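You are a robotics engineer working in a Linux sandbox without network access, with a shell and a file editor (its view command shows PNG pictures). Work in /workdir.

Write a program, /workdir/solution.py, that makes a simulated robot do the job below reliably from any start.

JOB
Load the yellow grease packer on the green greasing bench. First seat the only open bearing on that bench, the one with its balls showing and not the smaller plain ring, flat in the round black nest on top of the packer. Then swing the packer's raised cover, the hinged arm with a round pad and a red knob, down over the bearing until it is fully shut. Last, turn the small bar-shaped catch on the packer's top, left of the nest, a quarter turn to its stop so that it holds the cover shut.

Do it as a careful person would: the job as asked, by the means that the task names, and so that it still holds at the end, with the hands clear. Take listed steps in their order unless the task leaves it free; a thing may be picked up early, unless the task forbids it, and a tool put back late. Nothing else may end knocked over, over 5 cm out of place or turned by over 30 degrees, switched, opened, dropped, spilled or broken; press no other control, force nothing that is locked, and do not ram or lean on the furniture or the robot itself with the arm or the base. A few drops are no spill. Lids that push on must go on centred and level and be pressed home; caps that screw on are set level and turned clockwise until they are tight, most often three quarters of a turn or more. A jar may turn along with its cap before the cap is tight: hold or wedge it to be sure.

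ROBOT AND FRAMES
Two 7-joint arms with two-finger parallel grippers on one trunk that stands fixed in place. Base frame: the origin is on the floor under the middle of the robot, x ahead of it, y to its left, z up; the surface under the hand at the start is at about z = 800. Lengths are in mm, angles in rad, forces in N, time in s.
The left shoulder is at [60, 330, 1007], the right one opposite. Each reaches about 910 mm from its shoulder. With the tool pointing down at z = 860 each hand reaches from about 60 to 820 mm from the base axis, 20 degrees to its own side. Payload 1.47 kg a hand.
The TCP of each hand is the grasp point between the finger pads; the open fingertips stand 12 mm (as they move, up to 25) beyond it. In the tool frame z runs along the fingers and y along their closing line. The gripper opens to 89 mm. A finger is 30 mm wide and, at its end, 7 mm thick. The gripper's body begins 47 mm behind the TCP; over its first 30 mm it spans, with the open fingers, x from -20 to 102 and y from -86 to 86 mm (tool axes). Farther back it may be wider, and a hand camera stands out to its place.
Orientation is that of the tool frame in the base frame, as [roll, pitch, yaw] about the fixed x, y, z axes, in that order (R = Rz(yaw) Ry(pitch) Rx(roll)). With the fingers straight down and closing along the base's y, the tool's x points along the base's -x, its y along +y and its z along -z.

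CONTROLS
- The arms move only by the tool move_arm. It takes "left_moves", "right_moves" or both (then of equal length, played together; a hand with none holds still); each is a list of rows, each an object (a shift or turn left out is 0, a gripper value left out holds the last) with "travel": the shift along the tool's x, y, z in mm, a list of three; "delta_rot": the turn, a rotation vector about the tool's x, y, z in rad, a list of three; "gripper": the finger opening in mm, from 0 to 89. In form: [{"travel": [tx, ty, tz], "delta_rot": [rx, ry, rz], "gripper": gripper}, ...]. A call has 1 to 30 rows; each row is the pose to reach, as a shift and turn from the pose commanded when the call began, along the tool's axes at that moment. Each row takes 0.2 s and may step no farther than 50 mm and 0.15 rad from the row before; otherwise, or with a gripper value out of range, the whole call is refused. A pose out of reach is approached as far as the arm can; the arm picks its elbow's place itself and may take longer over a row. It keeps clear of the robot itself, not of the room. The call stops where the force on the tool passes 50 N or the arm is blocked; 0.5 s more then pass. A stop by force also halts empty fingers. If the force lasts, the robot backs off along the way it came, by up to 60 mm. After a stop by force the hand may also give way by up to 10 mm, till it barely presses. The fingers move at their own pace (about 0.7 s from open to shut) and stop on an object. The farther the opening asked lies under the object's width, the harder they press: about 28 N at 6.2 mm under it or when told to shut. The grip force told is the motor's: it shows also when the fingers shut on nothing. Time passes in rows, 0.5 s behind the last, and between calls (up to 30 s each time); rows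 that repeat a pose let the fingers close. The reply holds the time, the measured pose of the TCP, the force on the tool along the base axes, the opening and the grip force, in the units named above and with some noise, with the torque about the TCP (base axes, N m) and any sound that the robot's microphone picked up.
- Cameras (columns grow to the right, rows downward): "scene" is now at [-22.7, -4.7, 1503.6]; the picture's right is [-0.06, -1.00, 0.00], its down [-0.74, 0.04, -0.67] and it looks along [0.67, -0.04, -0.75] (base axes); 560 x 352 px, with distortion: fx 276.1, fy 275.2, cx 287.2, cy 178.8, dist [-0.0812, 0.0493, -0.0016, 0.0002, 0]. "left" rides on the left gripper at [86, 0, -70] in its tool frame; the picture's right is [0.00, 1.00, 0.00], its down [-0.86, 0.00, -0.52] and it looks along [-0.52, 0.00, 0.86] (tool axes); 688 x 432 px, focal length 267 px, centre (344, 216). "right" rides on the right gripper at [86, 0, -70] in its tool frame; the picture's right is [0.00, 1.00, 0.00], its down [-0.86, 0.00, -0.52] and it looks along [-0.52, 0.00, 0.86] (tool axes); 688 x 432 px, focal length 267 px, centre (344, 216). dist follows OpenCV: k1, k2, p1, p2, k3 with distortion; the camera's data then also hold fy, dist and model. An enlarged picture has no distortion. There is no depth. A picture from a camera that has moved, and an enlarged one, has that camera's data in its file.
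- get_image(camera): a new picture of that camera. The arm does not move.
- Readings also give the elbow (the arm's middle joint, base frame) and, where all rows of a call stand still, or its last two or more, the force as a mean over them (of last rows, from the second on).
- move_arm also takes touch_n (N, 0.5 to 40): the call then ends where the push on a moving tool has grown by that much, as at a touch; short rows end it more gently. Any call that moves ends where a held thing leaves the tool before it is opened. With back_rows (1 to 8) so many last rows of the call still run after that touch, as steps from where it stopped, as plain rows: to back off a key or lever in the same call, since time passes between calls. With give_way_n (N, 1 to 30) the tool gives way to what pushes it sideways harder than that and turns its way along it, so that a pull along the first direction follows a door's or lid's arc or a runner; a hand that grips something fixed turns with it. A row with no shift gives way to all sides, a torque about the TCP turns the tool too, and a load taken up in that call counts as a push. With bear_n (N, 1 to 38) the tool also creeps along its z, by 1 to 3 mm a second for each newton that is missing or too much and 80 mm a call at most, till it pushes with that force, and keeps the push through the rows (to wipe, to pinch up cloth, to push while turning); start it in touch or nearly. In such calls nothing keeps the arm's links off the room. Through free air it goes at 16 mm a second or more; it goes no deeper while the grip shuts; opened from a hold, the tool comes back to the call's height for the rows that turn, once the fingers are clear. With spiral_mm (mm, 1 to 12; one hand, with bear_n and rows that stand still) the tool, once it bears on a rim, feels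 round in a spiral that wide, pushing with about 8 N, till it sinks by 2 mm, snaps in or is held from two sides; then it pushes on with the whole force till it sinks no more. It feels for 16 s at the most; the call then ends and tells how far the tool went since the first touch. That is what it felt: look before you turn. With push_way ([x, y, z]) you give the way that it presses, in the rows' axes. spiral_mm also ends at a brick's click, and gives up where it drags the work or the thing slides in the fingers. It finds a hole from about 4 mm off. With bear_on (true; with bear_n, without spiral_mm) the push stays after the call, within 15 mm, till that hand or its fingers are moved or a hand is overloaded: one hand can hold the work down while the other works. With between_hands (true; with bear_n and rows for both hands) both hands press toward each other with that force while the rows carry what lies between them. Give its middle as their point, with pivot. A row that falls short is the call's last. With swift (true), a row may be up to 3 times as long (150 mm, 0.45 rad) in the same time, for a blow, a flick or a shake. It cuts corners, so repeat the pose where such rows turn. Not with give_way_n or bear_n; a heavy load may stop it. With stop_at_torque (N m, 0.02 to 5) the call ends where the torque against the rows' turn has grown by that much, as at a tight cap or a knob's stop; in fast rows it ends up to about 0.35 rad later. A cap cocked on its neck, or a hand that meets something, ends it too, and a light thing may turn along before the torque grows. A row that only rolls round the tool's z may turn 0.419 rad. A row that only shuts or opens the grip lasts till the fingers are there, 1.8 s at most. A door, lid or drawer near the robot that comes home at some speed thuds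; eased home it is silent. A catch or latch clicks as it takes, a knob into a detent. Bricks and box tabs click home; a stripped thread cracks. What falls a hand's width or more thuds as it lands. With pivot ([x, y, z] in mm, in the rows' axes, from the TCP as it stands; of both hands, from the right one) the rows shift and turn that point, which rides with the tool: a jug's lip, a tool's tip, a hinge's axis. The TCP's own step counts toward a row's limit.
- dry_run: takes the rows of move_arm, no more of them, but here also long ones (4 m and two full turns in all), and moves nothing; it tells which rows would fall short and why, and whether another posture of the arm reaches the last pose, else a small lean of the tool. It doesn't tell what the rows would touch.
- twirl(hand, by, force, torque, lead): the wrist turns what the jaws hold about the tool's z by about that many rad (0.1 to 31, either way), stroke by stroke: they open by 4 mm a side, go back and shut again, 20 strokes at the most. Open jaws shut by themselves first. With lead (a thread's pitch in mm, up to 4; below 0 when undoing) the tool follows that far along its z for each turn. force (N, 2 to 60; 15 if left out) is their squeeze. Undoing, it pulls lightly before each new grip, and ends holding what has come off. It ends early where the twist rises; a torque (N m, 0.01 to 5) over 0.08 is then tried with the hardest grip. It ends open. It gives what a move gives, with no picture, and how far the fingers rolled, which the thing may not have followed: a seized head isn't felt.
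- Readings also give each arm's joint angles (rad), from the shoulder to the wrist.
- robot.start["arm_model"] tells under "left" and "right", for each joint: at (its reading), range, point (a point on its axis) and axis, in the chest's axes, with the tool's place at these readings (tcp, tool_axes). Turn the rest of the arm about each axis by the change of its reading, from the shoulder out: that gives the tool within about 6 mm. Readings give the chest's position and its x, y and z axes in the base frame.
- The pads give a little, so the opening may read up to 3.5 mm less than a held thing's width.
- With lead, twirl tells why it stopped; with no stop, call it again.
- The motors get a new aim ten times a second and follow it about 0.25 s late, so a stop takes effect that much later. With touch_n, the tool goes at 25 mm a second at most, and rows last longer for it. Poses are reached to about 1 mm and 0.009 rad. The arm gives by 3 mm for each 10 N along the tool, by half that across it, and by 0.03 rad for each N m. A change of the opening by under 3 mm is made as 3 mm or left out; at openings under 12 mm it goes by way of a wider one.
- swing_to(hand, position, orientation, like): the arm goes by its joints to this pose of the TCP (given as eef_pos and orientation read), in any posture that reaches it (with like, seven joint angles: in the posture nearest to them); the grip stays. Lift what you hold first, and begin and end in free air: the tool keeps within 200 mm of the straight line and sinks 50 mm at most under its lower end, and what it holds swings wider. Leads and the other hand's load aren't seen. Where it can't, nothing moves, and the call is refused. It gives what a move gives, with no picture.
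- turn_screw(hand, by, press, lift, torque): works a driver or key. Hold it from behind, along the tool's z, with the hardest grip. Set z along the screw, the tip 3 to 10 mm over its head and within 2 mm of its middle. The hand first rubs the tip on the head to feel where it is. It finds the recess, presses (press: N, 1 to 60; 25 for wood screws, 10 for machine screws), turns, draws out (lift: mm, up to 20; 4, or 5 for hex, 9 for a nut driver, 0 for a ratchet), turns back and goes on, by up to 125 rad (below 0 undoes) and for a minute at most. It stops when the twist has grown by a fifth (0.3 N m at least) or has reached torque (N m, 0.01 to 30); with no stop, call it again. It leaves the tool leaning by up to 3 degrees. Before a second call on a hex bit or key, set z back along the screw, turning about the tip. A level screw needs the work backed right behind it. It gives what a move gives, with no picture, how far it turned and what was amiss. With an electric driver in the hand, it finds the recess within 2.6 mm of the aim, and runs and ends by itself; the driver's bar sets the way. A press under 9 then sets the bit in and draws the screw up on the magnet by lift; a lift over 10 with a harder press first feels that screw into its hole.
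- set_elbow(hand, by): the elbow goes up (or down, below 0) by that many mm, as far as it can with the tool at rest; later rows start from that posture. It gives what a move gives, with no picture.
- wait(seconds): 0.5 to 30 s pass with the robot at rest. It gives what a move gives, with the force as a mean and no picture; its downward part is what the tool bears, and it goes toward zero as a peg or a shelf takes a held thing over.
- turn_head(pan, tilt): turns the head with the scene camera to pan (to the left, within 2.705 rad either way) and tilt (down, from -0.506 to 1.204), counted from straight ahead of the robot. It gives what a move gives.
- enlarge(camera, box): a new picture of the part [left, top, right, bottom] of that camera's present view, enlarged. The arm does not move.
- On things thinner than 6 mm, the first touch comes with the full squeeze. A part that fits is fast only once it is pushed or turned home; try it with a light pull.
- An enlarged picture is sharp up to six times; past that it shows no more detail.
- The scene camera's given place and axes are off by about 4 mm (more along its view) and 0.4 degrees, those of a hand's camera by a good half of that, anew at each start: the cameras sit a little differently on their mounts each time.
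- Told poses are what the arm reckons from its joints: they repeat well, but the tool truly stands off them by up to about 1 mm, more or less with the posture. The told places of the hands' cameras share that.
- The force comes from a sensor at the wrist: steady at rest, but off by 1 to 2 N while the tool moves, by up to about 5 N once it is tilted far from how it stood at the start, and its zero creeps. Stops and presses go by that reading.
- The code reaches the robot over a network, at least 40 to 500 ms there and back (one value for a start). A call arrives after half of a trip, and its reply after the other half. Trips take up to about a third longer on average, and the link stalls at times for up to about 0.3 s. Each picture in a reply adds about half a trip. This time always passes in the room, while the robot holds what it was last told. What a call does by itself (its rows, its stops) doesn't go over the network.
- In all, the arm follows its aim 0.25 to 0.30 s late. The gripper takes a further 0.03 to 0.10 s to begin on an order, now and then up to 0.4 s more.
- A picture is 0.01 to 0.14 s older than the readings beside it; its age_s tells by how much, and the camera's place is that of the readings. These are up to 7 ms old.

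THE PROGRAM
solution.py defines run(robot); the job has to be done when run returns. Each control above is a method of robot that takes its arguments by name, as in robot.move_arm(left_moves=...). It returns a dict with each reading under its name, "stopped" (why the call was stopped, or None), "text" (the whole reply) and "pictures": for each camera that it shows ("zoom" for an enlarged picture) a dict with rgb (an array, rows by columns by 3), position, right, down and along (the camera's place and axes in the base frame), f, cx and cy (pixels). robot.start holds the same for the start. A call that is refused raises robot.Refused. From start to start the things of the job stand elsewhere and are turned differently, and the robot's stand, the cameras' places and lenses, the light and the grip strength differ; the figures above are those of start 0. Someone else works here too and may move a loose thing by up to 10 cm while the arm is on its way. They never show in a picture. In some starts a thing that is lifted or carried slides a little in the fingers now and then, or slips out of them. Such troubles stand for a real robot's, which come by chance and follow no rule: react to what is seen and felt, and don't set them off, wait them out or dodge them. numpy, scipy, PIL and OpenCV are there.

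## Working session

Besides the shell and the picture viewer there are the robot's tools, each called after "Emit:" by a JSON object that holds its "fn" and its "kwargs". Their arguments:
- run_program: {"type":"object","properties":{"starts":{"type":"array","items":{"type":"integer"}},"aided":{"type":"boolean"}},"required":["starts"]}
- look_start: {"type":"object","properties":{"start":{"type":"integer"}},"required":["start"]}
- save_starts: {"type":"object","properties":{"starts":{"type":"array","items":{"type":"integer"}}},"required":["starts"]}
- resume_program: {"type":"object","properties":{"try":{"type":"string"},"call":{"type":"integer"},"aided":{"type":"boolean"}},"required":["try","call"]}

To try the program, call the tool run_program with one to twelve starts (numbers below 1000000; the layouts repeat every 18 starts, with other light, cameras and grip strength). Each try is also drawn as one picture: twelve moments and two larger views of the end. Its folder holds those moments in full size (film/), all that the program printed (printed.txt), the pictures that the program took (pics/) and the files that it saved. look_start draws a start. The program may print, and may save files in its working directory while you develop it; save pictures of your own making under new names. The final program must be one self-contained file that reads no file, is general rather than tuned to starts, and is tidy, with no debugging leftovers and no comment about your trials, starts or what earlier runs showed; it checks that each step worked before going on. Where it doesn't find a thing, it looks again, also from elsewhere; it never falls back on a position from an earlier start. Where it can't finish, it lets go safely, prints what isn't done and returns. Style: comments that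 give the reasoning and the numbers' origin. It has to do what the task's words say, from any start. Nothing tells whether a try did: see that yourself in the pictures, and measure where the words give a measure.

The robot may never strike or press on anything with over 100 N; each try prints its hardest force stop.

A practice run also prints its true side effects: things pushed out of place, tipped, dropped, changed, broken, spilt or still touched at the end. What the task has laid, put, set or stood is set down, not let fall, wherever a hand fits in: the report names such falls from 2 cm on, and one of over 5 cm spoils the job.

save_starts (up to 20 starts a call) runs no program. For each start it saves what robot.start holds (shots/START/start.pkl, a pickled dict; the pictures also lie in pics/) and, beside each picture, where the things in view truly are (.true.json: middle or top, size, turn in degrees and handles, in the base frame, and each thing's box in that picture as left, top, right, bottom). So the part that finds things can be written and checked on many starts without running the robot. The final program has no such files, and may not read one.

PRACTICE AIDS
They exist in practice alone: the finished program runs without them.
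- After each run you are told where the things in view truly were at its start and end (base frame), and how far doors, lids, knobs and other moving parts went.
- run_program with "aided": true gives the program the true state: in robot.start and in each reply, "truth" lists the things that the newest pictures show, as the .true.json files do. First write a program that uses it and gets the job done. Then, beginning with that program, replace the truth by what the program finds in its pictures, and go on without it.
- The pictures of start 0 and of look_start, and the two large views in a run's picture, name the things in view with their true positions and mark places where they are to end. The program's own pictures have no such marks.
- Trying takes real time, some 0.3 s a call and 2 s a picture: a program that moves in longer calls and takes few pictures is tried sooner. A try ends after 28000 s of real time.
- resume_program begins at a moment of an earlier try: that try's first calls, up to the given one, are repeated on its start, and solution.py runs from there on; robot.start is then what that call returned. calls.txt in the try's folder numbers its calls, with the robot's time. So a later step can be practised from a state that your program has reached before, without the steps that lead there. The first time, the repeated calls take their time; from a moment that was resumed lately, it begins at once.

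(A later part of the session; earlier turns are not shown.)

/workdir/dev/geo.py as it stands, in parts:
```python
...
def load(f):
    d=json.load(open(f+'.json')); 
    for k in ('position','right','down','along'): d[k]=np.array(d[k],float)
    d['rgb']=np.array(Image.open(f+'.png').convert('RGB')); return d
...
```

```bash
cd /workdir && sed -n '/^def run/,$p' runs/006_start0/solution.py | cut -c1-200; grep -v '^ *$' runs/006_start0/printed.txt | cut -c1-220 | tail -62; python3 - <<'EOF'
import pickle
for i in range(0,18,2):
    s=pickle.load(open(f'/workdir/shots/{i}/start.pkl','rb'))
    print(i,s['left_eef_pos'],s['left_orientation'],s['right_eef_pos'],s['right_orientation'],s['head pan, tilt'],s['left_joint angles'][6],s['right_joint angles'][6])
print(s['arm_model']['left']['range'])
EOF
```

```text
def run(robot):
    L=Arm(robot,'left'); R=Arm(robot,'right')
    N=np.array([615,-25,868.]); H=N+[113,0,30]
    def knob(a,al=183,up=28):
        a=np.radians(a); return H+al*np.array([-np.cos(a),0,np.sin(a)])+up*np.array([np.sin(a),0,np.cos(a)])
    def state():
        r=robot.get_image(camera='scene'); print('   cover',(T(r,'grease packer clamp') or {}).get('now'),'catch',(T(r,'grease packer catch') or {}).get('now'))
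    L.go([250,330,1250],tool())
    Q=tool(0,1.05)
    R.go([560,-60,1200],tool(0,0.6))
    R.go(knob(95)-80*Q[:,2],Q,grip=45)
    robot.get_image(camera='right')
    R.go(knob(95),Q,touch_n=5,step=10)
    R.go(knob(95),Q,grip=20,hold=2)
    robot.get_image(camera='right'); state()
    for a0,a1 in ((95,80),(80,60)):
        path(R,[(knob(a),Q) for a in np.linspace(a0,a1,6)[1:]]); state()
    robot.get_image(camera='right')
    R.go(knob(60),Q,grip=34,hold=3); robot.wait(seconds=2); state()
    R.go(knob(60),Q,grip=20,hold=3)
    for a0,a1 in ((60,40),(40,20)):
        path(R,[(knob(a),Q) for a in np.linspace(a0,a1,6)[1:]]); state()
    R.go(knob(20),Q,grip=34,hold=3); robot.wait(seconds=2); state()
    R.go(knob(20),Q,grip=20,hold=3)
    r=path(R,[(knob(a),Q) for a in np.linspace(20,-2,12)[1:]],touch_n=8); state(); print(r['text'])
    robot.get_image(camera='right')
    R.go(R.p,Q,grip=36,hold=3); state()
    R.go(R.p+[-50,0,70],Q)
    R.go([350,-250,1150],tool()); state()
    C=N+[-35,53,0]
    L.go([450,100,1200],tool())
    L.go([C[0],C[1],1020],tool(),grip=30)
    robot.get_image(camera='left')
    L.go([C[0],C[1],952],tool(),touch_n=5,step=10)
    L.go(L.p,tool(),grip=3,hold=3)
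    robot.get_image(camera='left')
    for a0,a1 in ((0,20),(20,45),(45,70),(70,85)):
        path(L,[(np.array([C[0],C[1],952]),tool(np.radians(a))) for a in np.linspace(a0,a1,6)[1:]]); state()
    r=path(L,[(np.array([C[0],C[1],952]),tool(np.radians(a))) for a in np.linspace(85,100,16)[1:]],stop_at_torque=0.2); state(); print(r['text'])
    L.go(L.p,grip=26,hold=3); state()
    L.go(L.p+[0,0,70])
    robot.get_image(camera='left')
    L.go([560,0,1050],tool())
    robot.get_image(camera='left')
    L.go([350,200,1200],tool()); state()
    robot.enlarge(camera='scene',box=[240,125,330,200])
left_elbow: [-52.0, 458.9, 1250.9]
right_eef_pos: [550.8, -25.0, 952.7]
right_orientation: [3.14, 1.058, 3.138]
right_contact_force: [0.4, 0.5, 0.0]
right_ft_torque: [0.02, 0.03, -0.04]
right_gripper_width: 21.5
right_grip_force: 2.3
right_joint angles: [0.998, 0.112, -0.325, 2.225, -1.756, 0.567, -0.942]
right_elbow: [118.9, -270.0, 1292.9]
right joints allow a turn about the tool's z of: [4.014, -2.094]
chest position: [-0.2, -0.2, 1007.0]
chest axes: [[1.0, 0.0, 0.0], [0.0, 1.0, 0.0], [0.0, 0.0, 1.0]]
head pan, tilt: [-0.059, 0.841]
stopped in row 8 (right hand): the force on the tool changed by as much as was asked; the commanded pose now lies on the row's line, as far along as the tool got
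right go [550.8 -25.  952.7] -> [551.2, -24.9, 953.8] [3.138, 1.049, 3.138] F [0.2, 0.6, -0.2] w 36.3 None t 39.6
   cover -0.0 catch 90.0
right go [ 501.2  -24.9 1023.8] -> [500.8, -25.5, 1024.4] [-3.14, 1.047, -3.135] F [0.0, 0.5, -0.2] w 36.3 None t 41.2
right go [ 350. -250. 1150.] -> [350.6, -249.5, 1151.2] [-3.14, -0.002, 3.14] F [0.0, 0.0, -0.1] w 36.3 None t 43.9
   cover -0.0 catch 90.0
left go [ 450.  100. 1200.] -> [449.7, 100.1, 1199.3] [-3.142, -0.004, -3.141] F [0.2, 0.2, -0.1] w 88.8 None t 46.8
left go [ 580.   28. 1020.] -> [580.7, 27.6, 1020.6] [3.14, 0.0, -3.141] F [0.1, -0.2, 0.1] w 29.6 None t 49.0
left go [580.  28. 952.] -> [579.9, 28.3, 951.4] [3.14, 0.0, -3.141] F [0.0, -0.3, 0.4] w 29.6 None t 52.8
left go [579.9  28.3 951.4] -> [580.0, 27.8, 951.4] [-3.142, 0.002, -3.141] F [0.6, -2.6, 0.1] w 8.9 None t 54.3
path [580.0, 27.9, 951.4] [-3.138, 0.0, -2.794] F [1.6, -3.1, -0.2] [-0.02, 0.01, -0.05] w 8.9 15.2 None [0.798, 0.482, -0.354, 1.471, 0.175, 1.218, -2.374] {}
   cover -0.0 catch 70.1
path [580.0, 27.8, 951.4] [-3.141, 0.0, -2.361] F [1.0, -3.6, 0.2] [-0.01, -0.03, -0.06] w 8.9 15.2 None [0.873, 0.501, -0.454, 1.463, 0.225, 1.23, -1.969] {}
   cover -0.0 catch 45.3
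path [580.0, 27.9, 951.4] [-3.141, 0.0, -1.92] F [2.4, -3.4, -1.3] [-0.07, -0.02, -0.06] w 8.9 15.5 None [0.909, 0.51, -0.506, 1.463, 0.253, 1.236, -1.546] {}
   cover -0.0 catch 20.0
path [580.0, 27.9, 951.4] [3.14, 0.0, -1.655] F [2.9, -3.9, -3.0] [-0.06, -0.1, -0.04] w 8.9 15.1 None [0.934, 0.517, -0.538, 1.461, 0.272, 1.239, -1.29] {}
   cover -0.0 catch 4.7
path [580.0, 28.0, 951.4] [3.142, -0.002, -1.573] F [0.1, -1.5, 0.3] [0.02, -0.01, -0.05] w 8.9 15.4 stopped in row 7 (left hand): the torque grew by the amount asked; the commanded pose is now the measured one [0.939, 0
   cover -0.0 catch -0.0
t: 64.0
left_eef_pos: [580.0, 28.0, 951.4]
left_orientation: [3.142, -0.002, -1.573]
left_contact_force: [0.1, -1.5, 0.3]
left_ft_torque: [0.02, -0.01, -0.05]
left_gripper_width: 8.9
left_grip_force: 15.4
left_joint angles: [0.939, 0.518, -0.546, 1.461, 0.278, 1.239, -1.211]
left_elbow: [191.0, 198.0, 1239.1]
right_eef_pos: [350.7, -249.2, 1151.1]
right_orientation: [-3.141, -0.002, 3.14]
right_contact_force: [0.0, 0.0, -0.1]
right_ft_torque: [0.0, 0.01, 0.0]
right_gripper_width: 36.3
right_grip_force: 0.1
right_joint angles: [1.182, -0.695, -0.536, 1.991, -0.339, 1.763, -2.454]
right_elbow: [26.9, -482.1, 1261.1]
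left joints allow a turn about the tool's z of: [1.92, -4.538]
chest position: [-0.2, -0.2, 1007.0]
chest axes: [[1.0, 0.0, 0.0], [0.0, 1.0, 0.0], [0.0, 0.0, 1.0]]
head pan, tilt: [-0.059, 0.841]
heard: click
stopped in row 7 (left hand): the torque grew by the amount asked; the commanded pose is now the measured one
left go [580.   28.  951.4] -> [580.0, 28.0, 951.4] [3.14, -0.002, -1.571] F [-0.3, -0.1, 0.0] w 25.9 None t 65.9
   cover -0.0 catch -0.0
left go [ 580.    28.  1021.4] -> [579.6, 28.2, 1021.6] [3.142, -0.002, -1.571] F [0.2, 0.1, -0.1] w 25.9 None t 67.4
left go [ 560.    0. 1050.] -> [561.0, -0.5, 1050.0] [-3.141, -0.003, -3.14] F [0.1, 0.1, 0.0] w 25.9 None t 71.2
left go [ 350.  200. 1200.] -> [349.0, 199.7, 1200.0] [-3.141, -0.002, -3.14] F [0.2, 0.2, 0.0] w 25.9 None t 74.1
   cover -0.0 catch -0.0
0 [371.8, 121.7, 1188.2] [-3.138, 0.0, -3.142] [280.4, -155.1, 1288.2] [3.142, 0.0, 3.141] [-0.059, 0.841] -2.496 -2.396
2 [362.3, 149.2, 1257.5] [-3.141, 0.0, -3.14] [368.9, -130.2, 1240.2] [3.142, 0.0, -3.14] [0.091, 0.782] -2.51 -2.503
4 [302.8, 104.3, 1256.2] [3.142, 0.0, -3.141] [332.0, -207.7, 1258.7] [-3.142, 0.0, -3.141] [-0.045, 0.845] -2.412 -2.44
6 [356.9, 160.9, 1217.6] [-3.14, 0.002, -3.142] [376.6, -106.0, 1223.9] [-3.141, 0.0, -3.14] [0.065, 0.831] -2.52 -2.512
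8 [371.0, 124.7, 1187.9] [3.142, 0.0, -3.141] [365.7, -140.1, 1209.7] [3.141, 0.0, -3.142] [0.248, 0.693] -2.499 -2.464
10 [311.6, 74.6, 1241.3] [3.142, 0.0, -3.14] [295.8, -121.6, 1311.1] [3.142, 0.0, -3.14] [-0.349, 0.824] -2.381 -2.431
12 [361.1, 150.8, 1250.2] [-3.14, 0.002, 3.138] [299.1, -112.9, 1297.5] [3.142, -0.004, 3.14] [0.227, 0.686] -2.524 -2.419
14 [296.3, 121.2, 1262.4] [3.142, 0.0, -3.141] [291.4, -133.5, 1272.2] [-3.14, 0.0, -3.141] [-0.365, 0.845] -2.426 -2.403
16 [347.3, 182.2, 1220.3] [-3.14, 0.0, -3.14] [312.2, -71.3, 1251.3] [3.141, 0.0, -3.142] [0.262, 0.742] -2.393 -2.363
[[-3.05433, 3.05433], [-2.02458, 2.05949], [-3.05433, 3.05433], [-0.05236, 3.15905], [-3.05433, 3.05433], [-1.65806, 3.10669], [-3.05433, 3.05433]]
```

```bash
mkdir -p /workdir/dev && cd /workdir && cat > dev/src.py <<'EOF'
from collections import namedtuple

import cv2
import numpy as np
from scipy.optimize import least_squares
from scipy.spatial.transform import Rotation

UP = np.array([0.0, 0.0, 1.0])
BENCH = 800.0

BEARING_R, BEARING_H = 31.0, 16.0
BEARING_EDGES = (15.3, 20.0, 26.4, 30.8)
RING_R = 21.0

NEST_R, NEST_FLOOR, NEST_RIM = 43.0, 68.0, 76.0
HINGE = np.array([113.0, 0.0, 98.0])
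RAISED = np.radians(95)
KNOB, KNOB_END, ARM_END = (183, 28), (183, 46), (181, 2)
CATCH = (-35.0, 53.0, 152.0)
FIXTURES = {
    "plate": (-86, 186, -176, 106, 0, 5),
    "body": (-64, 161, -84, 81, 0, 60),
    "nest": (-43, 43, -43, 43, 0, 76),
    "catch post": (-42, -28, 46, 60, 60, 110),
    "catch bar": (-83, -24, 46, 60, 110, 118),
    "catch wing": (-52, -18, 48, 58, 118, 144),
    "cover": (105, 182, -32, 32, 60, 296),
    "pipe": (45, 85, -90, -38, 0, 125),
    "pump": (10, 95, -160, -88, 0, 142),
    "cartridge": (105, 170, -158, -92, 0, 175),
    "lever": (-15, 65, -192, -158, 0, 345),
    "freezer": (-90, 280, 223, 680, 0, 365),
    "freezer front foot": (-32, -5, 193, 225, 0, 30),
    "freezer back foot": (200, 230, 193, 225, 0, 30),
    "freezer switch": (-120, -88, 243, 287, 178, 222),
    "freezer handle": (-143, -88, 333, 357, 115, 268),
    "dispenser": (-20, 130, -450, -300, 0, 290),
    "balance": (-110, 280, -800, -500, 0, 340),
}
SHUT_COVER = (-83, 125, -32, 32, 60, 144)
LANE_Y = 150.0
AISLE_X = -270.0

OPEN, HOLD = 76.0, 50.0
SEAT_YAW = -0.3
AMPLE, TIGHT = 15.0, 5.0
GIVE = 0.15

Face = namedtuple("Face", "centre normal")
Plan = namedtuple("Plan", "kind hand stops")


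class Mishap(Exception):
    pass


def vec(*values):
    return np.array(values, float)


def unit(v):
    return v / np.linalg.norm(v)


def turn(axis, angle):
    x, y, z = axis
    k = np.array([[0, -z, y], [z, 0, -x], [-y, x, 0]])
    return np.eye(3) + np.sin(angle) * k + (1 - np.cos(angle)) * k @ k


def slope(face):
    return np.hypot(*face.normal[:2])


# ---------------------------------------------------------------- Seeing

class Picture:
    def __init__(self, data):
        self.rgb = np.asarray(data["rgb"], np.float32)
        self.eye = np.array(data["position"], float)
        self.axes = np.array([data["right"], data["down"], data["along"]], float)
        self.focal = vec(data["f"], data.get("fy", data["f"]))
        self.middle = vec(data["cx"], data["cy"])
        self.dist = data.get("dist", (0, 0, 0, 0, 0))

    def pixel(self, points):
        seen = (points - self.eye) @ self.axes.T
        x, y = np.moveaxis(seen[..., :2] / np.maximum(seen[..., 2:], 1.0), -1, 0).clip(-3, 3)
        k1, k2, p1, p2, k3 = self.dist
        r2 = x * x + y * y
        gain = 1 + r2 * (k1 + r2 * (k2 + r2 * k3))
        bent = np.stack([x * gain + 2 * p1 * x * y + p2 * (r2 + 2 * x * x),
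                         y * gain + 2 * p2 * x * y + p1 * (r2 + 2 * y * y)], -1)
        return self.middle + self.focal * bent

    def scale(self, point):
        return self.focal[0] / max((point - self.eye) @ self.axes[2], 50)

    def box(self, point, half):
        size = vec(*self.rgb.shape[1::-1])
        reach = size / 2 * np.clip(2 * half * self.scale(point) / size[1], 1 / 6, 0.9)
        middle = np.clip(self.pixel(point), reach, size - reach)
        return np.r_[middle - reach, middle + reach].round().astype(int).tolist()

    def colours(self, points, blur=0.0):
        sigma = blur * self.scale(points.reshape(-1, 3).mean(0))
        rgb = cv2.GaussianBlur(self.rgb, (0, 0), sigma) if sigma > 0.4 else self.rgb
        at = (self.pixel(points) - 0.5).astype(np.float32).reshape(-1, points.shape[-2], 2)
        found = cv2.remap(rgb, at, None, cv2.INTER_LINEAR, borderValue=(np.nan,) * 3)
        return found.reshape(points.shape)


def basis(normal):
    first = unit(np.cross((0, 1, 0), normal))
    return first, np.cross(normal, first)


def grid(centre, half_x, half_y, pitch, normal=UP):
    first, second = basis(normal)
    a, b = (np.arange(-(half // pitch), half // pitch + 1) * pitch for half in (half_x, half_y))
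    return centre + a[:, None, None] * first + b[None, :, None] * second


def band(low, high, pitch):
    a = np.arange(-(high // pitch) - 1, high // pitch + 2) * pitch
    place = a[:, None] + 1j * a[None, :]
    weight = np.clip(np.minimum(np.abs(place) - low, high - np.abs(place)) / pitch + 0.5, 0, 1)
    return (weight / weight.sum()).astype(np.float32), np.angle(place).astype(np.float32)


def summed(image, kernel):
    return cv2.filter2D(image.astype(np.float32), -1, kernel, borderType=cv2.BORDER_CONSTANT)


def peak(score, points):
    at = np.unravel_index(np.argmax(score), score.shape)
    return score[at], points[at]


def ring_scores(picture, points, pitch):
    view = np.sqrt(picture.colours(points, 0.4 * pitch))
    across, along = np.gradient(view, axis=(0, 1))
    strength = (across ** 2 + along ** 2).sum(2) + 0.15
    cosine = np.nan_to_num((across ** 2 - along ** 2).sum(2) / strength)
    sine = np.nan_to_num(2 * (across * along).sum(2) / strength)
    scores = []
    for low, high in (BEARING_EDGES[:2], BEARING_EDGES[2:]):
        weight, angle = band(low - 1.4 * pitch, high + 1.4 * pitch, pitch)
        scores.append(summed(cosine, weight * np.cos(2 * angle)) + summed(sine, weight * np.sin(2 * angle)))
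    return scores


def any_edge(colours):
    return np.linalg.norm(np.gradient(np.sqrt(colours), axis=-2), axis=-1)


def yellowness(colours):
    red, green, blue = np.moveaxis(colours, -1, 0)
    return (np.minimum(red, 1.3 * green) - blue) / (red + blue + 30)


def into_yellow(colours):
    return np.gradient(yellowness(colours), axis=-1)


def fit_circles(picture, face, radii, reaches, strength, level=False):
    angles = np.linspace(0, 2 * np.pi, 90, endpoint=False)
    blur = max(0.25, 0.6 / picture.scale(face.centre))
    for reach in reaches:
        first, second = basis(face.normal)
        outward = np.outer(np.cos(angles), first) + np.outer(np.sin(angles), second)
        steps = np.linspace(-reach, reach, 41)
        points = face.centre + (np.array(radii)[:, None, None] + steps)[..., None] * outward[:, None]
        edge = np.nan_to_num(strength(picture.colours(points, blur)))
        best, height = edge.argmax(2), edge.max(2)
        ring, spoke = np.nonzero((best > 0) & (best < 40) & (height > 0.25 * np.median(height)))
        if len(ring) < 30 * len(radii):
            return face, 0.0
        rays, wanted = points[ring, spoke, best[ring, spoke]] - picture.eye, np.array(radii)[ring]

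        def moved(change):
            tilt = 0 if level else (change[3] * first + change[4] * second) / BEARING_R
            return Face(face.centre + change[:3], unit(face.normal + tilt))

        def misses(change):
            centre, normal = moved(change)
            hits = picture.eye + rays * ((centre - picture.eye) @ normal / (rays @ normal))[:, None]
            return np.linalg.norm(hits - centre, axis=1) - wanted

        result = least_squares(misses, np.zeros(3 if level else 5), loss="cauchy", f_scale=reach / 5, max_nfev=30)
        face = moved(result.x)
    return face, np.sum(np.abs(result.fun) < 0.6) / (len(radii) * len(angles))


def find_bearing(picture, around, reach):
    pitch, half = 1.2, reach + BEARING_R + 4
    tilted = [turn(turn(UP, way)[0], tilt) @ around.normal
              for tilt in (0.2, 0.4) for way in np.arange(8) * np.pi / 4]
    centre = around.centre
    for normals in ([around.normal], tilted):
        spots = []
        for normal in normals:
            points = grid(centre, half, half, pitch, normal)
            score, place = peak(np.minimum(*ring_scores(picture, points, pitch)), points)
            spots.append((score, Face(place, normal)))
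        spots.sort(key=lambda spot: -spot[0])
        face, share = max((fit_circles(picture, spot, BEARING_EDGES, (2.2, 2.2, 1.5, 1.0), any_edge)
                           for _, spot in spots[:3]), key=lambda fit: fit[1])
        if share > 0.55:
            return face
        centre, half = spots[0][1].centre, 55
    return None


def spot_nest(picture, around, half_x, half_y, pitch):
    points = grid(vec(around[0], around[1], BENCH + NEST_RIM - 4), half_x, half_y, pitch)
    view = np.nan_to_num(picture.colours(points, 0.3 * pitch))
    yellow = yellowness(view) > 0.25
    if not yellow.any():
        return None
    black = ~yellow & (view.max(2) < 0.6 * np.median(view[yellow].max(1)))
    score, place = peak(summed(yellow, band(NEST_R + 7, NEST_R + 23, pitch)[0])
                        * summed(black, band(-9, NEST_R - 1, pitch)[0]), points)
    return place + 4 * UP if score > 0.45 else None


def plate_heading(picture, nest, around, spread):
    foot = vec(nest[0], nest[1], BENCH + 2)
    depths, places = np.arange(-100, -70, 0.5), np.linspace(-165, 95, 66)
    headings, scores = around + np.linspace(-spread, spread, 61), []
    for heading in headings:
        ahead, left, _ = turn(UP, heading).T
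        colours = picture.colours(foot + depths[:, None, None] * ahead + places[:, None] * left)
        green = np.nan_to_num(colours[..., 1] - colours[..., 0]).clip(0, None).mean(1)
        scores.append((green[:-5] - green[5:]).max())
    return headings[np.argmax(scores)]


def is_red(picture, point):
    facing = unit(picture.eye - point)
    red, green, blue = np.moveaxis(picture.colours(grid(point, 14, 14, 2, facing)), -1, 0)
    return np.mean(red > 1.8 * np.maximum(green, blue) + 5) > 0.1


# ---------------------------------------------------------------- Moving

class Pose(namedtuple("Pose", "p yaw lean")):
    @property
    def axes(self):
        return turn(UP, self.yaw) @ turn((0, 1, 0), -self.lean) @ np.diag([-1.0, 1.0, -1.0])

    def shifted(self, by):
        return self._replace(p=self.p + by)

    def backed(self, by):
        return self.shifted(-by * self.axes[:, 2])

    def at_height(self, z):
        return self.shifted((z - self.p[2]) * UP)

    def carry(self, balls):
        return np.c_[self.p + balls[:, :3] @ self.axes.T, balls[:, 3]]


def holding(point, at, yaw, lean):
    pose = Pose(at, yaw, lean)
    return pose.shifted(-pose.axes @ point)


def between(a, b, step):
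    count = max(np.linalg.norm(b.p - a.p) / step, np.hypot(b.yaw - a.yaw, b.lean - a.lean) / 0.12, 1)
    shares = np.linspace(0, 1, int(np.ceil(count)) + 1)[1:]
    return [Pose(*(u + s * (v - u) for u, v in zip(a, b))) for s in shares]


def tip_length(opening):
    return np.interp(opening, [0, 22, 40, 58, 68, 76, 89], [25, 25.3, 24.5, 22, 19.6, 17.1, 12.6])


def hand_balls(opening):
    tip, half = tip_length(opening), opening / 2
    balls = [(91, 0, -79, 21), (68, 0, -97, 10), (50, 0, -110, 10)]
    balls += [(-46, 0, z, 21) for z in (-90, -106)]
    balls += [(0, 0, z, 42) for z in (-165, -195, -220)] + [(0, -48, -165, 12)]
    for s in (-1, 1):
        balls += [(x, s * (half + 3.5), tip - 3.5, 3.5) for x in (-11.5, 0, 11.5)]
        balls += [(x, s * (half + 7), tip - d, 7) for x in (-9, 9) for d in (16, 27, 38)]
        balls += [(0, s * (half + y), tip - d, 10) for y, d in ((13, 49), (24, 62), (35, 75))]
        balls += [(x, s * 36, z, 18) for x in (-16, 16) for z in (-63, -85)]
        balls += [(0, s * 18, z, 39) for z in (-90, -115, -135)]
    return np.array(balls, float)


def bearing_balls(face):
    first, second = basis(face.normal)
    radius = BEARING_H / 2
    middle = face.centre - radius * face.normal
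    return np.array([(*(middle + (BEARING_R - radius) * (np.cos(a) * first + np.sin(a) * second)), radius)
                     for a in np.arange(12) * np.pi / 6])


class Packer:
    def __init__(self, nest, yaw):
        self.boxes = dict(FIXTURES)
        self.stand(nest, yaw)

    def stand(self, nest, yaw):
        self.origin, self.yaw, self.axes = vec(nest[0], nest[1], BENCH), yaw, turn(UP, yaw)

    def place(self, *local):
        return self.origin + self.axes @ local

    def local(self, points):
        return (points - self.origin) @ self.axes

    def on_cover(self, part, angle):
        return self.place(*(HINGE + turn((0, 1, 0), angle) @ (-part[0], 0, part[1])))

    def note_ring(self, centre):
        x, y, _ = self.local(centre)
        self.boxes["ring"] = (x - RING_R, x + RING_R, y - RING_R, y + RING_R, 0, BEARING_H)

    def clearance(self, balls, ignore=()):
        boxes = np.array([box for name, box in self.boxes.items() if not name.startswith(ignore)], float)
        p = self.local(balls[:, :3])[:, None]
        return (np.linalg.norm(p - np.clip(p, boxes[:, ::2], boxes[:, 1::2]), axis=2) - balls[:, 3:]).min()


class Hand:
    def __init__(self, robot, side):
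        self.robot, self.side, self.sign = robot, side, 1 if side == "left" else -1
        model, chest = robot.start["arm_model"][side], np.array(robot.start["chest position"])
        self.rest, self.limits = np.array(model["at"]), np.array(model["range"])
        self.joint_points = np.array(model["point"]) + chest
        self.joint_axes = np.array([unit(np.array(axis, float)) for axis in model["axis"]])
        self.rest_tcp, self.rest_axes = np.array(model["tcp"]) + chest, np.array(model["tool_axes"]).T
        self.home = Pose(vec(270, self.sign * 420, 1180), self.sign * 0.9, 0.0)
        self.load = None
        self.note(robot.start, 0.0)
        self.mount = Picture(robot.start["pictures"][side])
        self.mount.eye, self.mount.axes = self.to_tool(self.mount.eye), self.mount.axes @ self.axes

    def note(self, reply, yaw):
        self.axes = Rotation.from_euler("xyz", reply[f"{self.side}_orientation"]).as_matrix()
        closing = np.arctan2(-self.axes[0, 1], self.axes[1, 1])
        yaw += (closing - yaw + np.pi) % (2 * np.pi) - np.pi
        lean = np.arctan2(-self.axes[2, 0], -self.axes[2, 2])
        self.pose = Pose(np.array(reply[f"{self.side}_eef_pos"], float), yaw, lean)
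        self.joints = np.array(reply[f"{self.side}_joint angles"], float)
        self.opening = reply[f"{self.side}_gripper_width"]
        self.force = np.array(reply.get(f"{self.side}_mean force", reply[f"{self.side}_contact_force"]), float)
        self.heard = str(reply.get("heard", ""))

    def to_tool(self, point):
        return (point - self.pose.p) @ self.axes

    def to_base(self, point):
        return self.pose.p + self.axes @ point

    def picture(self, point=None, half=0):
        if point is None:
            return Picture(self.robot.get_image(camera=self.side)["pictures"][self.side])
        box = self.mount.box(self.to_tool(point), half)
        return Picture(self.robot.enlarge(camera=self.side, box=box)["pictures"]["zoom"])

    def shape(self, opening):
        balls = hand_balls(opening)
        return balls if self.load is None else np.vstack([balls, bearing_balls(self.load)])

    def forward(self, joints):
        rot, shift, points, spins = np.eye(3), np.zeros(3), [], []
        for point, axis, angle in zip(self.joint_points, self.joint_axes, joints - self.rest):
            points.append(rot @ point + shift)
            spins.append(rot @ axis)
            own = turn(axis, angle)
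            shift, rot = shift + rot @ (point - own @ point), rot @ own
        return rot @ self.rest_tcp + shift, rot @ self.rest_axes, np.array(points), np.array(spins)

    def solve(self, joints, pose):
        joints, goal = joints.copy(), pose.axes
        for _ in range(12):
            tcp, axes, points, spins = self.forward(joints)
            error = np.r_[(pose.p - tcp) / 300, np.cross(axes.T, goal.T).sum(0) / 2]
            if np.abs(error).max() < 3e-3:
                inside = np.all((joints > self.limits[:, 0] + 0.03) & (joints < self.limits[:, 1] - 0.03))
                return joints if inside and np.linalg.norm(points[4] - points[0]) < 640 else None
            jacobian = np.vstack([np.cross(spins, tcp - points).T / 300, spins.T])
            joints += jacobian.T @ np.linalg.solve(jacobian @ jacobian.T + 1e-3 * np.eye(6), error)
        return None

    def arm_balls(self, joints):
        _, _, points, spins = self.forward(joints)
        wrist, flange = points[4], points[6]
        fore = spins[4] * np.sign(spins[4] @ (points[3] - wrist))
        crown = flange + (wrist - flange) @ spins[6] * spins[6]
        balls = [(*(wrist + d * fore), 58) for d in range(0, 350, 50)]
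        balls += [(*(wrist + d * fore + s * spins[5]), 50) for d in (0, 55, 110) for s in (-50, 50)]
        return np.array(balls + [(*crown, 56), (*((crown + wrist) / 2), 56)])

    def room(self, packer, stops, shape, ignore=()):
        pose, joints, least = self.pose, self.joints, AMPLE
        for stop in stops:
            for row in between(pose, stop, 20):
                joints = self.solve(joints, row)
                if joints is None:
                    return -np.inf
                least = min(least, packer.clearance(np.vstack([row.carry(shape), self.arm_balls(joints)]), ignore))
                if least < 0:
                    return least
            pose = stop
        return least

    def play(self, poses, grip=None, **options):
        for first in range(0, len(poses), 24):
            batch = poses[first:first + 24]
            rows = [{"travel": self.to_tool(pose.p).tolist(),
                     "delta_rot": Rotation.from_matrix(self.axes.T @ pose.axes).as_rotvec().tolist()}
                    for pose in batch]
            if grip is not None:
                rows[0]["gripper"] = float(grip)
            reply = self.robot.move_arm(**{f"{self.side}_moves": rows}, **options)
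            self.note(reply, (self.pose.yaw + batch[-1].yaw) / 2)
            if self.load is not None and (self.opening < HOLD + 4 or "left the" in (reply["stopped"] or "")):
                self.load = None
                raise Mishap("the bearing slipped out of the fingers")
            if reply["stopped"]:
                return True
            if np.linalg.norm(self.pose.p - batch[-1].p) > 10:
                raise Mishap(f"the {self.side} arm fell short of its goal")
        return False

    def feel(self, goal, force, step):
        return self.play(between(self.pose, goal, step), touch_n=force)

    def move(self, *stops, grip=None):
        poses, last = [], self.pose
        for stop in stops:
            if poses:
                poses.append(last)
            poses += between(last, stop, 35 if self.load is None else 25)
            last = stop
        if self.play(poses, grip):
            raise Mishap(f"the {self.side} arm was stopped on its way")

    def grip(self, opening):
        rows = [{"gripper": float(opening)}] * 3
        self.note(self.robot.move_arm(**{f"{self.side}_moves": rows}), self.pose.yaw)


# ---------------------------------------------------------------- The job

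class Job:
    def __init__(self, robot):
        self.robot = robot
        self.left, self.right = self.hands = Hand(robot, "left"), Hand(robot, "right")
        self.packer = self.seater = self.nest = None

    def route(self, hand, stops, opening, ignore=()):
        def in_aisle(pose):
            return pose.shifted(min(0, AISLE_X - self.packer.local(pose.p)[0]) * self.packer.axes[:, 0])

        start, goal, shape = hand.pose, stops[0], hand.shape(opening)
        ends = min(self.packer.clearance(pose.carry(shape), ignore) for pose in [start, *stops])
        high = [pose.at_height(max(pose.p[2], min(start.p[2], goal.p[2]) + 75)) for pose in (start, goal)]
        best = (0.0, None)
        for way in ([], [in_aisle(start), in_aisle(goal)], high, [high[0], *map(in_aisle, high), high[1]]):
            room = hand.room(self.packer, way + stops, shape, ignore)
            if room > best[0]:
                best = (room, way)
            if room > min(ends, AMPLE) - 2:
                break
        return best

    def travel(self, hand, goal, opening=None, ignore=()):
        for other in self.hands:
            if other is not hand and goal is not hand.home:
                self.park(other)
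        _, way = self.route(hand, [goal], hand.opening if opening is None else opening, ignore)
        if way is None:
            raise Mishap(f"the {hand.side} arm has no clear way")
        hand.move(*way, goal, grip=opening)

    def park(self, hand):
        if np.linalg.norm(hand.pose.p - hand.home.p) > 20:
            self.travel(hand, hand.home)

    def head_views(self):
        for pan, tilt in ((0.0, 0.87), (0.5, 0.95), (-0.5, 0.95)):
            self.robot.turn_head(pan=pan, tilt=tilt)
            yield Picture(self.robot.get_image(camera="scene")["pictures"]["scene"])

    def find_packer(self):
        for hand in self.hands:
            hand.move(hand.home)
        for picture in self.head_views():
            nest = spot_nest(picture, (600, 0), 400, 550, 3.0)
            if nest is not None:
                heading = plate_heading(picture, nest, 0.0, 0.7)
                self.packer = Packer(nest, plate_heading(picture, nest, heading, 0.05))
                return
        raise Mishap("the packer is not to be seen")

    def over_nest(self, height):
        return Pose(self.packer.place(0, 0, height), self.packer.yaw + SEAT_YAW, 0.0)

    def measure_nest(self, bearing):
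        packer = self.packer
        able = [hand for hand in self.hands
                if self.route(hand, [self.over_nest(200), self.over_nest(97)], OPEN, ("nest",))[0] > TIGHT]
        if not able:
            raise Mishap("neither hand reaches the nest")
        hand = min(able, key=lambda hand: np.linalg.norm(hand.joint_points[0] - bearing.centre))
        self.travel(hand, self.over_nest(200), OPEN)
        picture = hand.picture()
        nest = spot_nest(picture, packer.origin, 110, 110, 1.5)
        if nest is not None:
            rim, share = fit_circles(picture, Face(nest, UP), [NEST_R], (7, 3, 1.5), into_yellow, level=True)
        if nest is None or share < 0.4:
            raise Mishap("the hand's camera doesn't show the nest")
        packer.stand(rim.centre, plate_heading(picture, rim.centre, packer.yaw, 0.04))
        hand.move(self.over_nest(140))
        rim, share = fit_circles(hand.picture(rim.centre, 55), rim, [NEST_R], (4, 2, 1.2), into_yellow, level=True)
        if share < 0.4:
            raise Mishap("the nest's rim is not clear in the picture")
        packer.stand(rim.centre, packer.yaw)
        self.seater, self.nest = hand, rim.centre

    def free_bench(self, points):
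        local = self.packer.local(points)
        free = np.ones(points.shape[:2], bool)
        for x0, x1, y0, y1, z0, z1 in FIXTURES.values():
            if z0 == 0 and z1 > 10:
                free &= ~((local[..., 0] > x0) & (local[..., 0] < x1) & (local[..., 1] > y0) & (local[..., 1] < y1))
        return free

    def find_ring(self, picture, points, pitch, bearing):
        inner, outer = ring_scores(picture, points, pitch)
        apart = np.linalg.norm((points - bearing.centre)[..., :2], axis=2) > BEARING_R + RING_R - 8
        score, place = peak((inner - np.abs(outer) / 2) * (apart & self.free_bench(points)), points)
        if score > 0.3:
            self.packer.note_ring(place)

    def search(self):
        for hand in self.hands:
            self.park(hand)
        bench = grid(self.packer.place(-100, 0, BEARING_H), 340, 650, 2.5)
        top = grid(self.packer.place(20, 0, NEST_RIM + 8), 140, 140, 2.5)
        for picture in self.head_views():
            spots = []
            for points, allowed in ((bench, self.free_bench(bench)), (top, True)):
                score = np.minimum(*ring_scores(picture, points, 2.5)) * allowed
                for _ in range(3):
                    spots.append(peak(score, points))
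                    score[np.linalg.norm(points - spots[-1][1], axis=2) < BEARING_R] = -1
            for _, place in sorted(spots, key=lambda spot: -spot[0])[:4]:
                zoom = self.robot.enlarge(camera="scene", box=picture.box(place, 60))["pictures"]["zoom"]
                bearing = find_bearing(Picture(zoom), Face(place, UP), 20)
                if bearing is not None:
                    self.find_ring(picture, bench, 2.5, bearing)
                    return bearing
        raise Mishap("the open bearing is not to be seen")

    def settled(self, face):
        if face.centre[2] < BENCH + BEARING_H + 22 and slope(face) < 0.12:
            return Face(vec(*face.centre[:2], BENCH + BEARING_H), UP)
        return face

    def grasps(self, bearing):
        for hand in self.hands:
            for lean in (0.0, 0.2, 0.4, 0.6):
                for yaw in hand.sign * np.arange(-0.9, 2.41, 0.15):
                    kind = "seat" if hand is self.seater and lean == 0 else "relay"
                    pose = holding((15 * lean, 0, 21.5), bearing.centre - 8.5 * UP, self.packer.yaw + yaw, lean)
                    cost = 25 * (kind == "relay") + 5 * (hand is not self.seater) + 10 * lean + 3 * abs(yaw - SEAT_YAW)
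                    yield cost, Plan(kind, hand, [pose.backed(90), pose.backed(30), pose])

    def slides(self, bearing):
        x, _, z = self.packer.local(bearing.centre)
        for end in (-150, -130, -110, -90, -70):
            path = [bearing.centre, self.packer.place(max(x - 15, end), LANE_Y, z), self.packer.place(end, LANE_Y, z)]
            ways = [bearing_balls(Face(p, UP)) for p in np.linspace(*path[1:], 12)]
            if end > x - 30 or self.packer.clearance(np.vstack(ways)) < TIGHT:
                continue
            for hand in self.hands:
                for lean in (0.4, 0.5):
                    for yaw in np.arange(-0.3, 1.0, 0.1):
                        poses = [holding((10, 0, 25), p - 4.5 * UP, self.packer.yaw + yaw, lean) for p in path]
                        stops = [poses[0].backed(90), poses[0].backed(30), *poses]
                        yield 60 + end / 10, Plan("slide", hand, stops)

    def plan(self, bearing):
        ignore = ("plate",) if bearing.centre[2] < BENCH + 40 else ("plate", "body", "nest")
        ranked = []
        for cost, plan in (*self.grasps(bearing), *self.slides(bearing)):
            shape = hand_balls(0 if plan.kind == "slide" else OPEN)
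            room = self.packer.clearance(np.vstack([pose.carry(shape) for pose in plan.stops]), ignore)
            if room > TIGHT:
                ranked.append((cost - 2 * min(room, AMPLE), plan))
        for _, plan in sorted(ranked, key=lambda option: option[0]):
            if self.route(plan.hand, plan.stops, 0 if plan.kind == "slide" else OPEN, ignore)[0] > TIGHT:
                return plan, ignore
        raise Mishap("no hand can get at the bearing")

    def advance(self, bearing):
        plan, ignore = self.plan(bearing)
        hand, (far, near, *work) = plan.hand, plan.stops
        self.travel(hand, far, 0 if plan.kind == "slide" else OPEN, ignore)
        picture = hand.picture()
        seen = find_bearing(picture, bearing, 130)
        if seen is None:
            return None
        self.find_ring(picture, grid(vec(*seen.centre[:2], BENCH + BEARING_H), 150, 150, 1.5), 1.5, seen)
        shift = seen.centre - bearing.centre
        shape = hand.shape(hand.opening)
        if np.linalg.norm(shift) > 15 or self.packer.clearance(work[0].shifted(shift).carry(shape), ignore) < TIGHT:
            return seen
        hand.move(near.shifted(shift))
        close = find_bearing(hand.picture(seen.centre, 55), seen, 20)
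        if close is None or np.linalg.norm(close.centre - seen.centre) > 6:
            hand.move(far)
            return close or seen
        shift = close.centre - bearing.centre
        shift[2] -= self.nest[2] - BENCH - NEST_RIM if hand is self.seater else 0
        if abs(close.centre[2] - BENCH - BEARING_H) < 4:
            shift[2] = BENCH + BEARING_H - bearing.centre[2]
        if hand.feel(work[0].shifted(shift), 5, 5):
            hand.move(far)
            return close
        if plan.kind == "slide":
            return self.slide(hand, close, [pose.at_height(hand.pose.p[2]) for pose in work[1:]])
        self.pick_up(hand, close)
        if plan.kind == "seat":
            return self.seat(hand)
        return self.set_down(hand)

    def slide(self, hand, bearing, stops):
        start = hand.pose.p
        for stop in stops:
            if hand.feel(stop, 10, 5):
                break
        bearing = Face(bearing.centre + hand.pose.p - start, UP)
        hand.move(hand.pose.shifted(25 * UP), hand.pose.shifted(25 * UP).backed(60))
        return bearing

    def pick_up(self, hand, bearing):
        hand.grip(HOLD)
        if not 2 * BEARING_R - 7 < hand.opening < 2 * BEARING_R + 4:
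            raise Mishap("the fingers missed the bearing")
        hand.load = Face(hand.to_tool(bearing.centre) * (1, 0, 1), bearing.normal @ hand.axes)
        hand.move(hand.pose.backed(32))

    def look_at_load(self, hand):
        expected = Face(hand.to_base(hand.load.centre), hand.axes @ hand.load.normal)
        face = find_bearing(hand.picture(expected.centre, 48), expected, 15)
        if face is None:
            raise Mishap("the bearing is not to be seen in the fingers")
        hand.load = Face(hand.to_tool(face.centre), face.normal @ hand.axes)
        return face

    def underside(self, hand):
        centre, normal = hand.load
        return centre - BEARING_H * normal, np.arctan2(-normal[0], -normal[2])

    def set_down(self, hand):
        self.look_at_load(hand)
        foot, lean = self.underside(hand)
        for x, y in ((-230, 0), (-230, 90), (-230, -90), (-310, 0), (-310, 90), (-230, 180), (-230, -180)):
            spot = self.packer.place(x, y, 0)
            if self.packer.clearance(np.array([(*spot, BEARING_R + 40)])) < 0:
                continue
            for yaw in (self.packer.yaw + SEAT_YAW, hand.pose.yaw):
                above = holding(foot, spot + 28 * UP, yaw, lean)
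                if self.route(hand, [above, above.shifted(-28 * UP)], OPEN)[0] > TIGHT:
                    self.travel(hand, above)
                    hand.feel(above.shifted(-40 * UP), 3, 3)
                    self.let_go(hand)
                    hand.move(hand.pose.backed(90))
                    return Face(spot + BEARING_H * UP, UP)
        raise Mishap("there is no free place to set the bearing down")

    def let_go(self, hand):
        hand.load = None
        hand.grip(OPEN)

    def is_seated(self, face, proud=2.5):
        offset = face.centre - self.nest - (NEST_FLOOR + BEARING_H - NEST_RIM) * UP
        return np.hypot(*offset[:2]) < 4 and offset[2] < proud and slope(face) < 0.06

    def seat(self, hand):
        packer, yaw = self.packer, self.packer.yaw + SEAT_YAW
        ahead, aside, _ = turn(UP, yaw).T
        foot, lean = self.underside(hand)
        if hand.pose.p[2] < BENCH + NEST_RIM:
            self.travel(hand, holding(foot, packer.place(-125, -35, 30), yaw, lean))
            hand.move(holding(foot, packer.place(-125, -35, NEST_RIM + 18), yaw, lean))
        self.travel(hand, holding(foot, self.nest + 18 * UP, yaw, lean))
        for offset in (0.0, 1.1, -1.1, 2.2, -2.2):
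            self.look_at_load(hand)
            foot, lean = self.underside(hand)
            if abs(lean) > 0.15 or abs(foot[0]) > 10 or foot[2] < tip_length(hand.opening) + 3:
                break
            self.tilt_in(hand, self.nest + offset * aside, ahead, yaw)
            if self.is_seated(self.look_at_load(hand), proud=5):
                self.let_go(hand)
                hand.move(self.over_nest(135))
                return find_bearing(hand.picture(self.nest, 60), Face(self.nest + 8 * UP, UP), 25)
            hand.move(hand.pose.shifted(20 * UP))
        return self.set_down(hand)

    def tilt_in(self, hand, target, ahead, yaw):
        foot, level = self.underside(hand)
        tipped = level + 0.16
        for _ in range(2):
            hand.move(holding(foot, target + 2.5 * ahead + 8 * UP, yaw, tipped))
        hand.feel(holding(foot, target + 2.5 * ahead + 1.8 * UP, yaw, tipped), 2.5, 1.5)
        hand.feel(hand.pose.shifted(-5 * ahead), 2.5, 0.5)
        edge = foot + BEARING_R * unit(np.cross(hand.load.normal, (0, 1, 0))) + 2 * hand.load.normal
        at = hand.to_base(edge) - 0.3 * ahead
        hand.play([holding(edge, at, yaw, lean) for lean in np.linspace(tipped, level, 9)[1:]], touch_n=5)
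        hand.feel(hand.pose.shifted(-9 * UP), 6, 1.5)

    def recover(self):
        for hand in self.hands:
            if hand.load is not None:
                self.set_down(hand)
            if hand.pose.p[2] < BENCH + 170:
                hand.grip(max(hand.opening, OPEN) if hand.opening > 40 else hand.opening)
                hand.move(hand.pose.backed(50))

    def load_bearing(self):
        bearing, why = None, "it would not go into the nest"
        for _ in range(14):
            try:
                bearing = bearing or self.settled(self.search())
                if self.seater is None:
                    self.measure_nest(bearing)
                bearing = self.advance(bearing)
                if bearing is not None and self.is_seated(bearing):
                    return
            except Mishap as mishap:
                bearing, why = None, str(mishap)
                self.recover()
        raise Mishap(why)

    def shut_cover(self):
        packer = self.packer
        arc = [holding((0, 0, 6), packer.on_cover(ARM_END, angle), packer.yaw, 1.05)
               for angle in (*np.linspace(RAISED, 0.1, 20), -0.04)]
        ignore = ("cover", "nest", "body")
        hands = [hand for hand in (self.seater, *self.hands)
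                 if self.route(hand, [arc[0].backed(70), *arc], 45, ignore)[0] > TIGHT]
        if not hands:
            raise Mishap("neither hand reaches the cover")
        hand = hands[0]
        self.travel(hand, arc[0].backed(70), 45)
        if is_red(hand.picture(), packer.on_cover(KNOB, RAISED)):
            if hand.feel(arc[0], 5, 5):
                raise Mishap("the fingers met the cover from the side")
            hand.grip(45)
            free = hand.force
            hand.grip(19)
            if not 20 < hand.opening < 28:
                raise Mishap("the fingers missed the cover")
            aside = packer.axes[:, 1]
            shift = ((hand.pose.p - arc[0].p) + GIVE * (hand.force - free)) @ aside * aside
            hand.play([pose.shifted(shift) for pose in arc[:-1]])
            hand.feel(arc[-1].shifted(shift), 6, 2)
            hand.grip(36)
            hand.move(hand.pose.shifted(packer.axes @ (-60, 0, 70)))
        packer.boxes["cover"] = SHUT_COVER

    def catch_poses(self):
        for hand, yaw in ((self.left, 0.0), (self.right, -np.pi), (self.right, 0.0), (self.left, np.pi)):
            start = Pose(self.packer.place(*CATCH), self.packer.yaw + yaw, 0.0)
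            stops = [start.backed(60), start, start._replace(yaw=start.yaw + 1.75)]
            if self.route(hand, stops, 30, ("catch", "cover"))[0] > TIGHT:
                return hand, start
        raise Mishap("neither hand reaches the catch")

    def check_cover(self):
        hand, start = self.catch_poses()
        knob = Pose(self.packer.on_cover(KNOB_END, 0) + tip_length(0) * UP, start.yaw, 0.0)
        self.travel(hand, knob.backed(45), 0)
        seen = is_red(hand.picture(), self.packer.on_cover(KNOB, 0))
        touched = seen and hand.feel(knob.backed(-6), 5, 3)
        proud = hand.pose.p[2] - knob.p[2]
        hand.move(knob.backed(45))
        if not touched or proud > 3:
            raise Mishap("the cover is not fully shut")

    def turn_catch(self):
        hand, start = self.catch_poses()
        self.travel(hand, start.backed(45), 30)
        if hand.feel(start, 5, 5):
            raise Mishap("the fingers landed on the catch")
        hand.grip(30)
        free = hand.force
        hand.grip(3)
        if not 6 < hand.opening < 12:
            raise Mishap("the fingers missed the catch")
        stopped = False
        for angle, step in ((0.4, 0.08), (0.8, 0.08), (1.2, 0.08), (1.48, 0.07), (1.75, 0.018)):
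            axis = hand.pose.p + GIVE * (hand.force - free) * (1, 1, 0)
            yaws = np.arange(start.yaw + angle, hand.pose.yaw, -step)[::-1]
            stopped = hand.play([Pose(axis, yaw, 0.0) for yaw in yaws], stop_at_torque=0.2 if step < 0.05 else 0.5)
            if stopped:
                break
        home = stopped and abs(hand.pose.yaw - start.yaw - np.pi / 2) < 0.08 and hand.opening < 12
        hand.grip(26)
        hand.move(hand.pose.backed(60))
        if not home:
            raise Mishap("the catch did not come to its stop")


def run(robot):
    job = Job(robot)
    steps = [("finding the packer", job.find_packer), ("seating the bearing", job.load_bearing),
             ("shutting the cover", job.shut_cover), ("checking the cover", job.check_cover),
             ("turning the catch", job.turn_catch)]
    try:
        while steps:
            steps[0][1]()
            steps.pop(0)
        for hand in job.hands:
            job.park(hand)
    except (Mishap, robot.Refused) as why:
        print(f"Not done: {', '.join(name for name, _ in steps)} ({why}).")
EOF
cat > dev/wrap.py <<'EOF'


# ---- development logging
import time as _time
np.set_printoptions(suppress=True, precision=1, linewidth=220)
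_S = {"truth": {}, "t": 0}
class _Robot:
    def __init__(self, r): self._r = r; self.start = r.start; self.Refused = r.Refused; self._n = 0; self._eat(r.start)
    def _eat(self, rep):
        _S["t"] = rep.get("t", _S["t"])
        for t in rep.get("truth") or []:
            if t["name"] == "open bearing" and t["centre"][1] < -850: continue
            _S["truth"][t["name"]] = t
    def __getattr__(self, name):
        f = getattr(self._r, name)
        def g(**k):
            rep = f(**k); self._n += 1; _S["n"] = self._n; self._eat(rep); _S["rep"] = rep
            if name == "move_arm":
                s = "left" if "left_moves" in k else "right"
                o = {a: b for a, b in k.items() if "moves" not in a}
                ex = {a: b for a, b in rep.items() if "heard" in a or "reach" in a}
                print(f"   #{self._n} t{rep['t']:.1f} {s[0]} n{len(k[s+'_moves'])}", np.array(rep[s+"_eef_pos"]), np.array(rep[s+"_orientation"][1:]).round(2).tolist(), "F", np.array(rep[s+"_contact_force"]), "w", rep[s+"_gripper_width"], "j3,7", rep[s+"_joint angles"][2], rep[s+"_joint angles"][6], o or "", (rep["stopped"] or "")[:130], ex or "")
            return rep
        return g
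def _tb():
    t = _S["truth"].get("open bearing")
    return (np.array(t["centre"]), t["tilt"]) if t else (None, None)
_fb = find_bearing
_fc = fit_circles
def fit_circles(*a, **k):
    r = _fc(*a, **k); _S.setdefault("shares", []).append(round(float(r[1]), 2)); return r
def find_bearing(picture, around, reach):
    _S["shares"] = []
    f = _fb(picture, around, reach); c, tilt = _tb()
    if f is None: print(f"V #{_S['n']} bearing NONE around", around.centre, _S["shares"], "truth", c, tilt)
    else: print(f"V #{_S['n']} bearing", f.centre, "n", f.normal[:2].round(3).tolist(), _S["shares"], "d%.0f" % np.linalg.norm(picture.eye - f.centre), "err", None if c is None else f.centre - 8 * f.normal - c, "tilt", tilt)
    return f
def _trace(name):
    f = getattr(Job, name)
    def g(self, *a, **k):
        t0 = _time.process_time(); _S["shares"] = []
        if name not in ("plan", "find_ring"): print(f"> {name} #{_S.get('n')} t{_S['t']:.0f}")
        try: r = f(self, *a, **k)
        except Mishap as e:
            print(f"! {name}: {e}"); raise
        if name == "plan": print(f"P {r[0].kind} {r[0].hand.side} yaw {r[0].stops[2].yaw:.2f} lean {r[0].stops[2].lean:.2f}", self.packer.local(r[0].stops[2].p), f"cpu {_time.process_time()-t0:.1f}")
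        if name == "find_ring" and "ring" in self.packer.boxes: print("R ring", np.array(self.packer.boxes["ring"])[[0, 2]] + RING_R)
        if name in ("find_packer", "measure_nest"):
            t = _S["truth"].get("grease packer nest")
            n = self.nest if name == "measure_nest" else self.packer.origin + 76 * UP
            print("N", name, n, f"yaw {np.degrees(self.packer.yaw):.2f}", _S["shares"], "err", None if t is None else n - t["top"] - 8 * UP)
        return r
    setattr(Job, name, g)
for _n in "find_packer measure_nest search plan find_ring advance slide pick_up set_down seat tilt_in recover shut_cover check_cover turn_catch".split(): _trace(_n)
_run = run
def run(robot):
    _run(_Robot(robot)); print("END t", _S["t"])
EOF
cat dev/src.py dev/wrap.py > solution.py && python3 -c "import ast;ast.parse(open('solution.py').read())"
```

```text
(no output)
```

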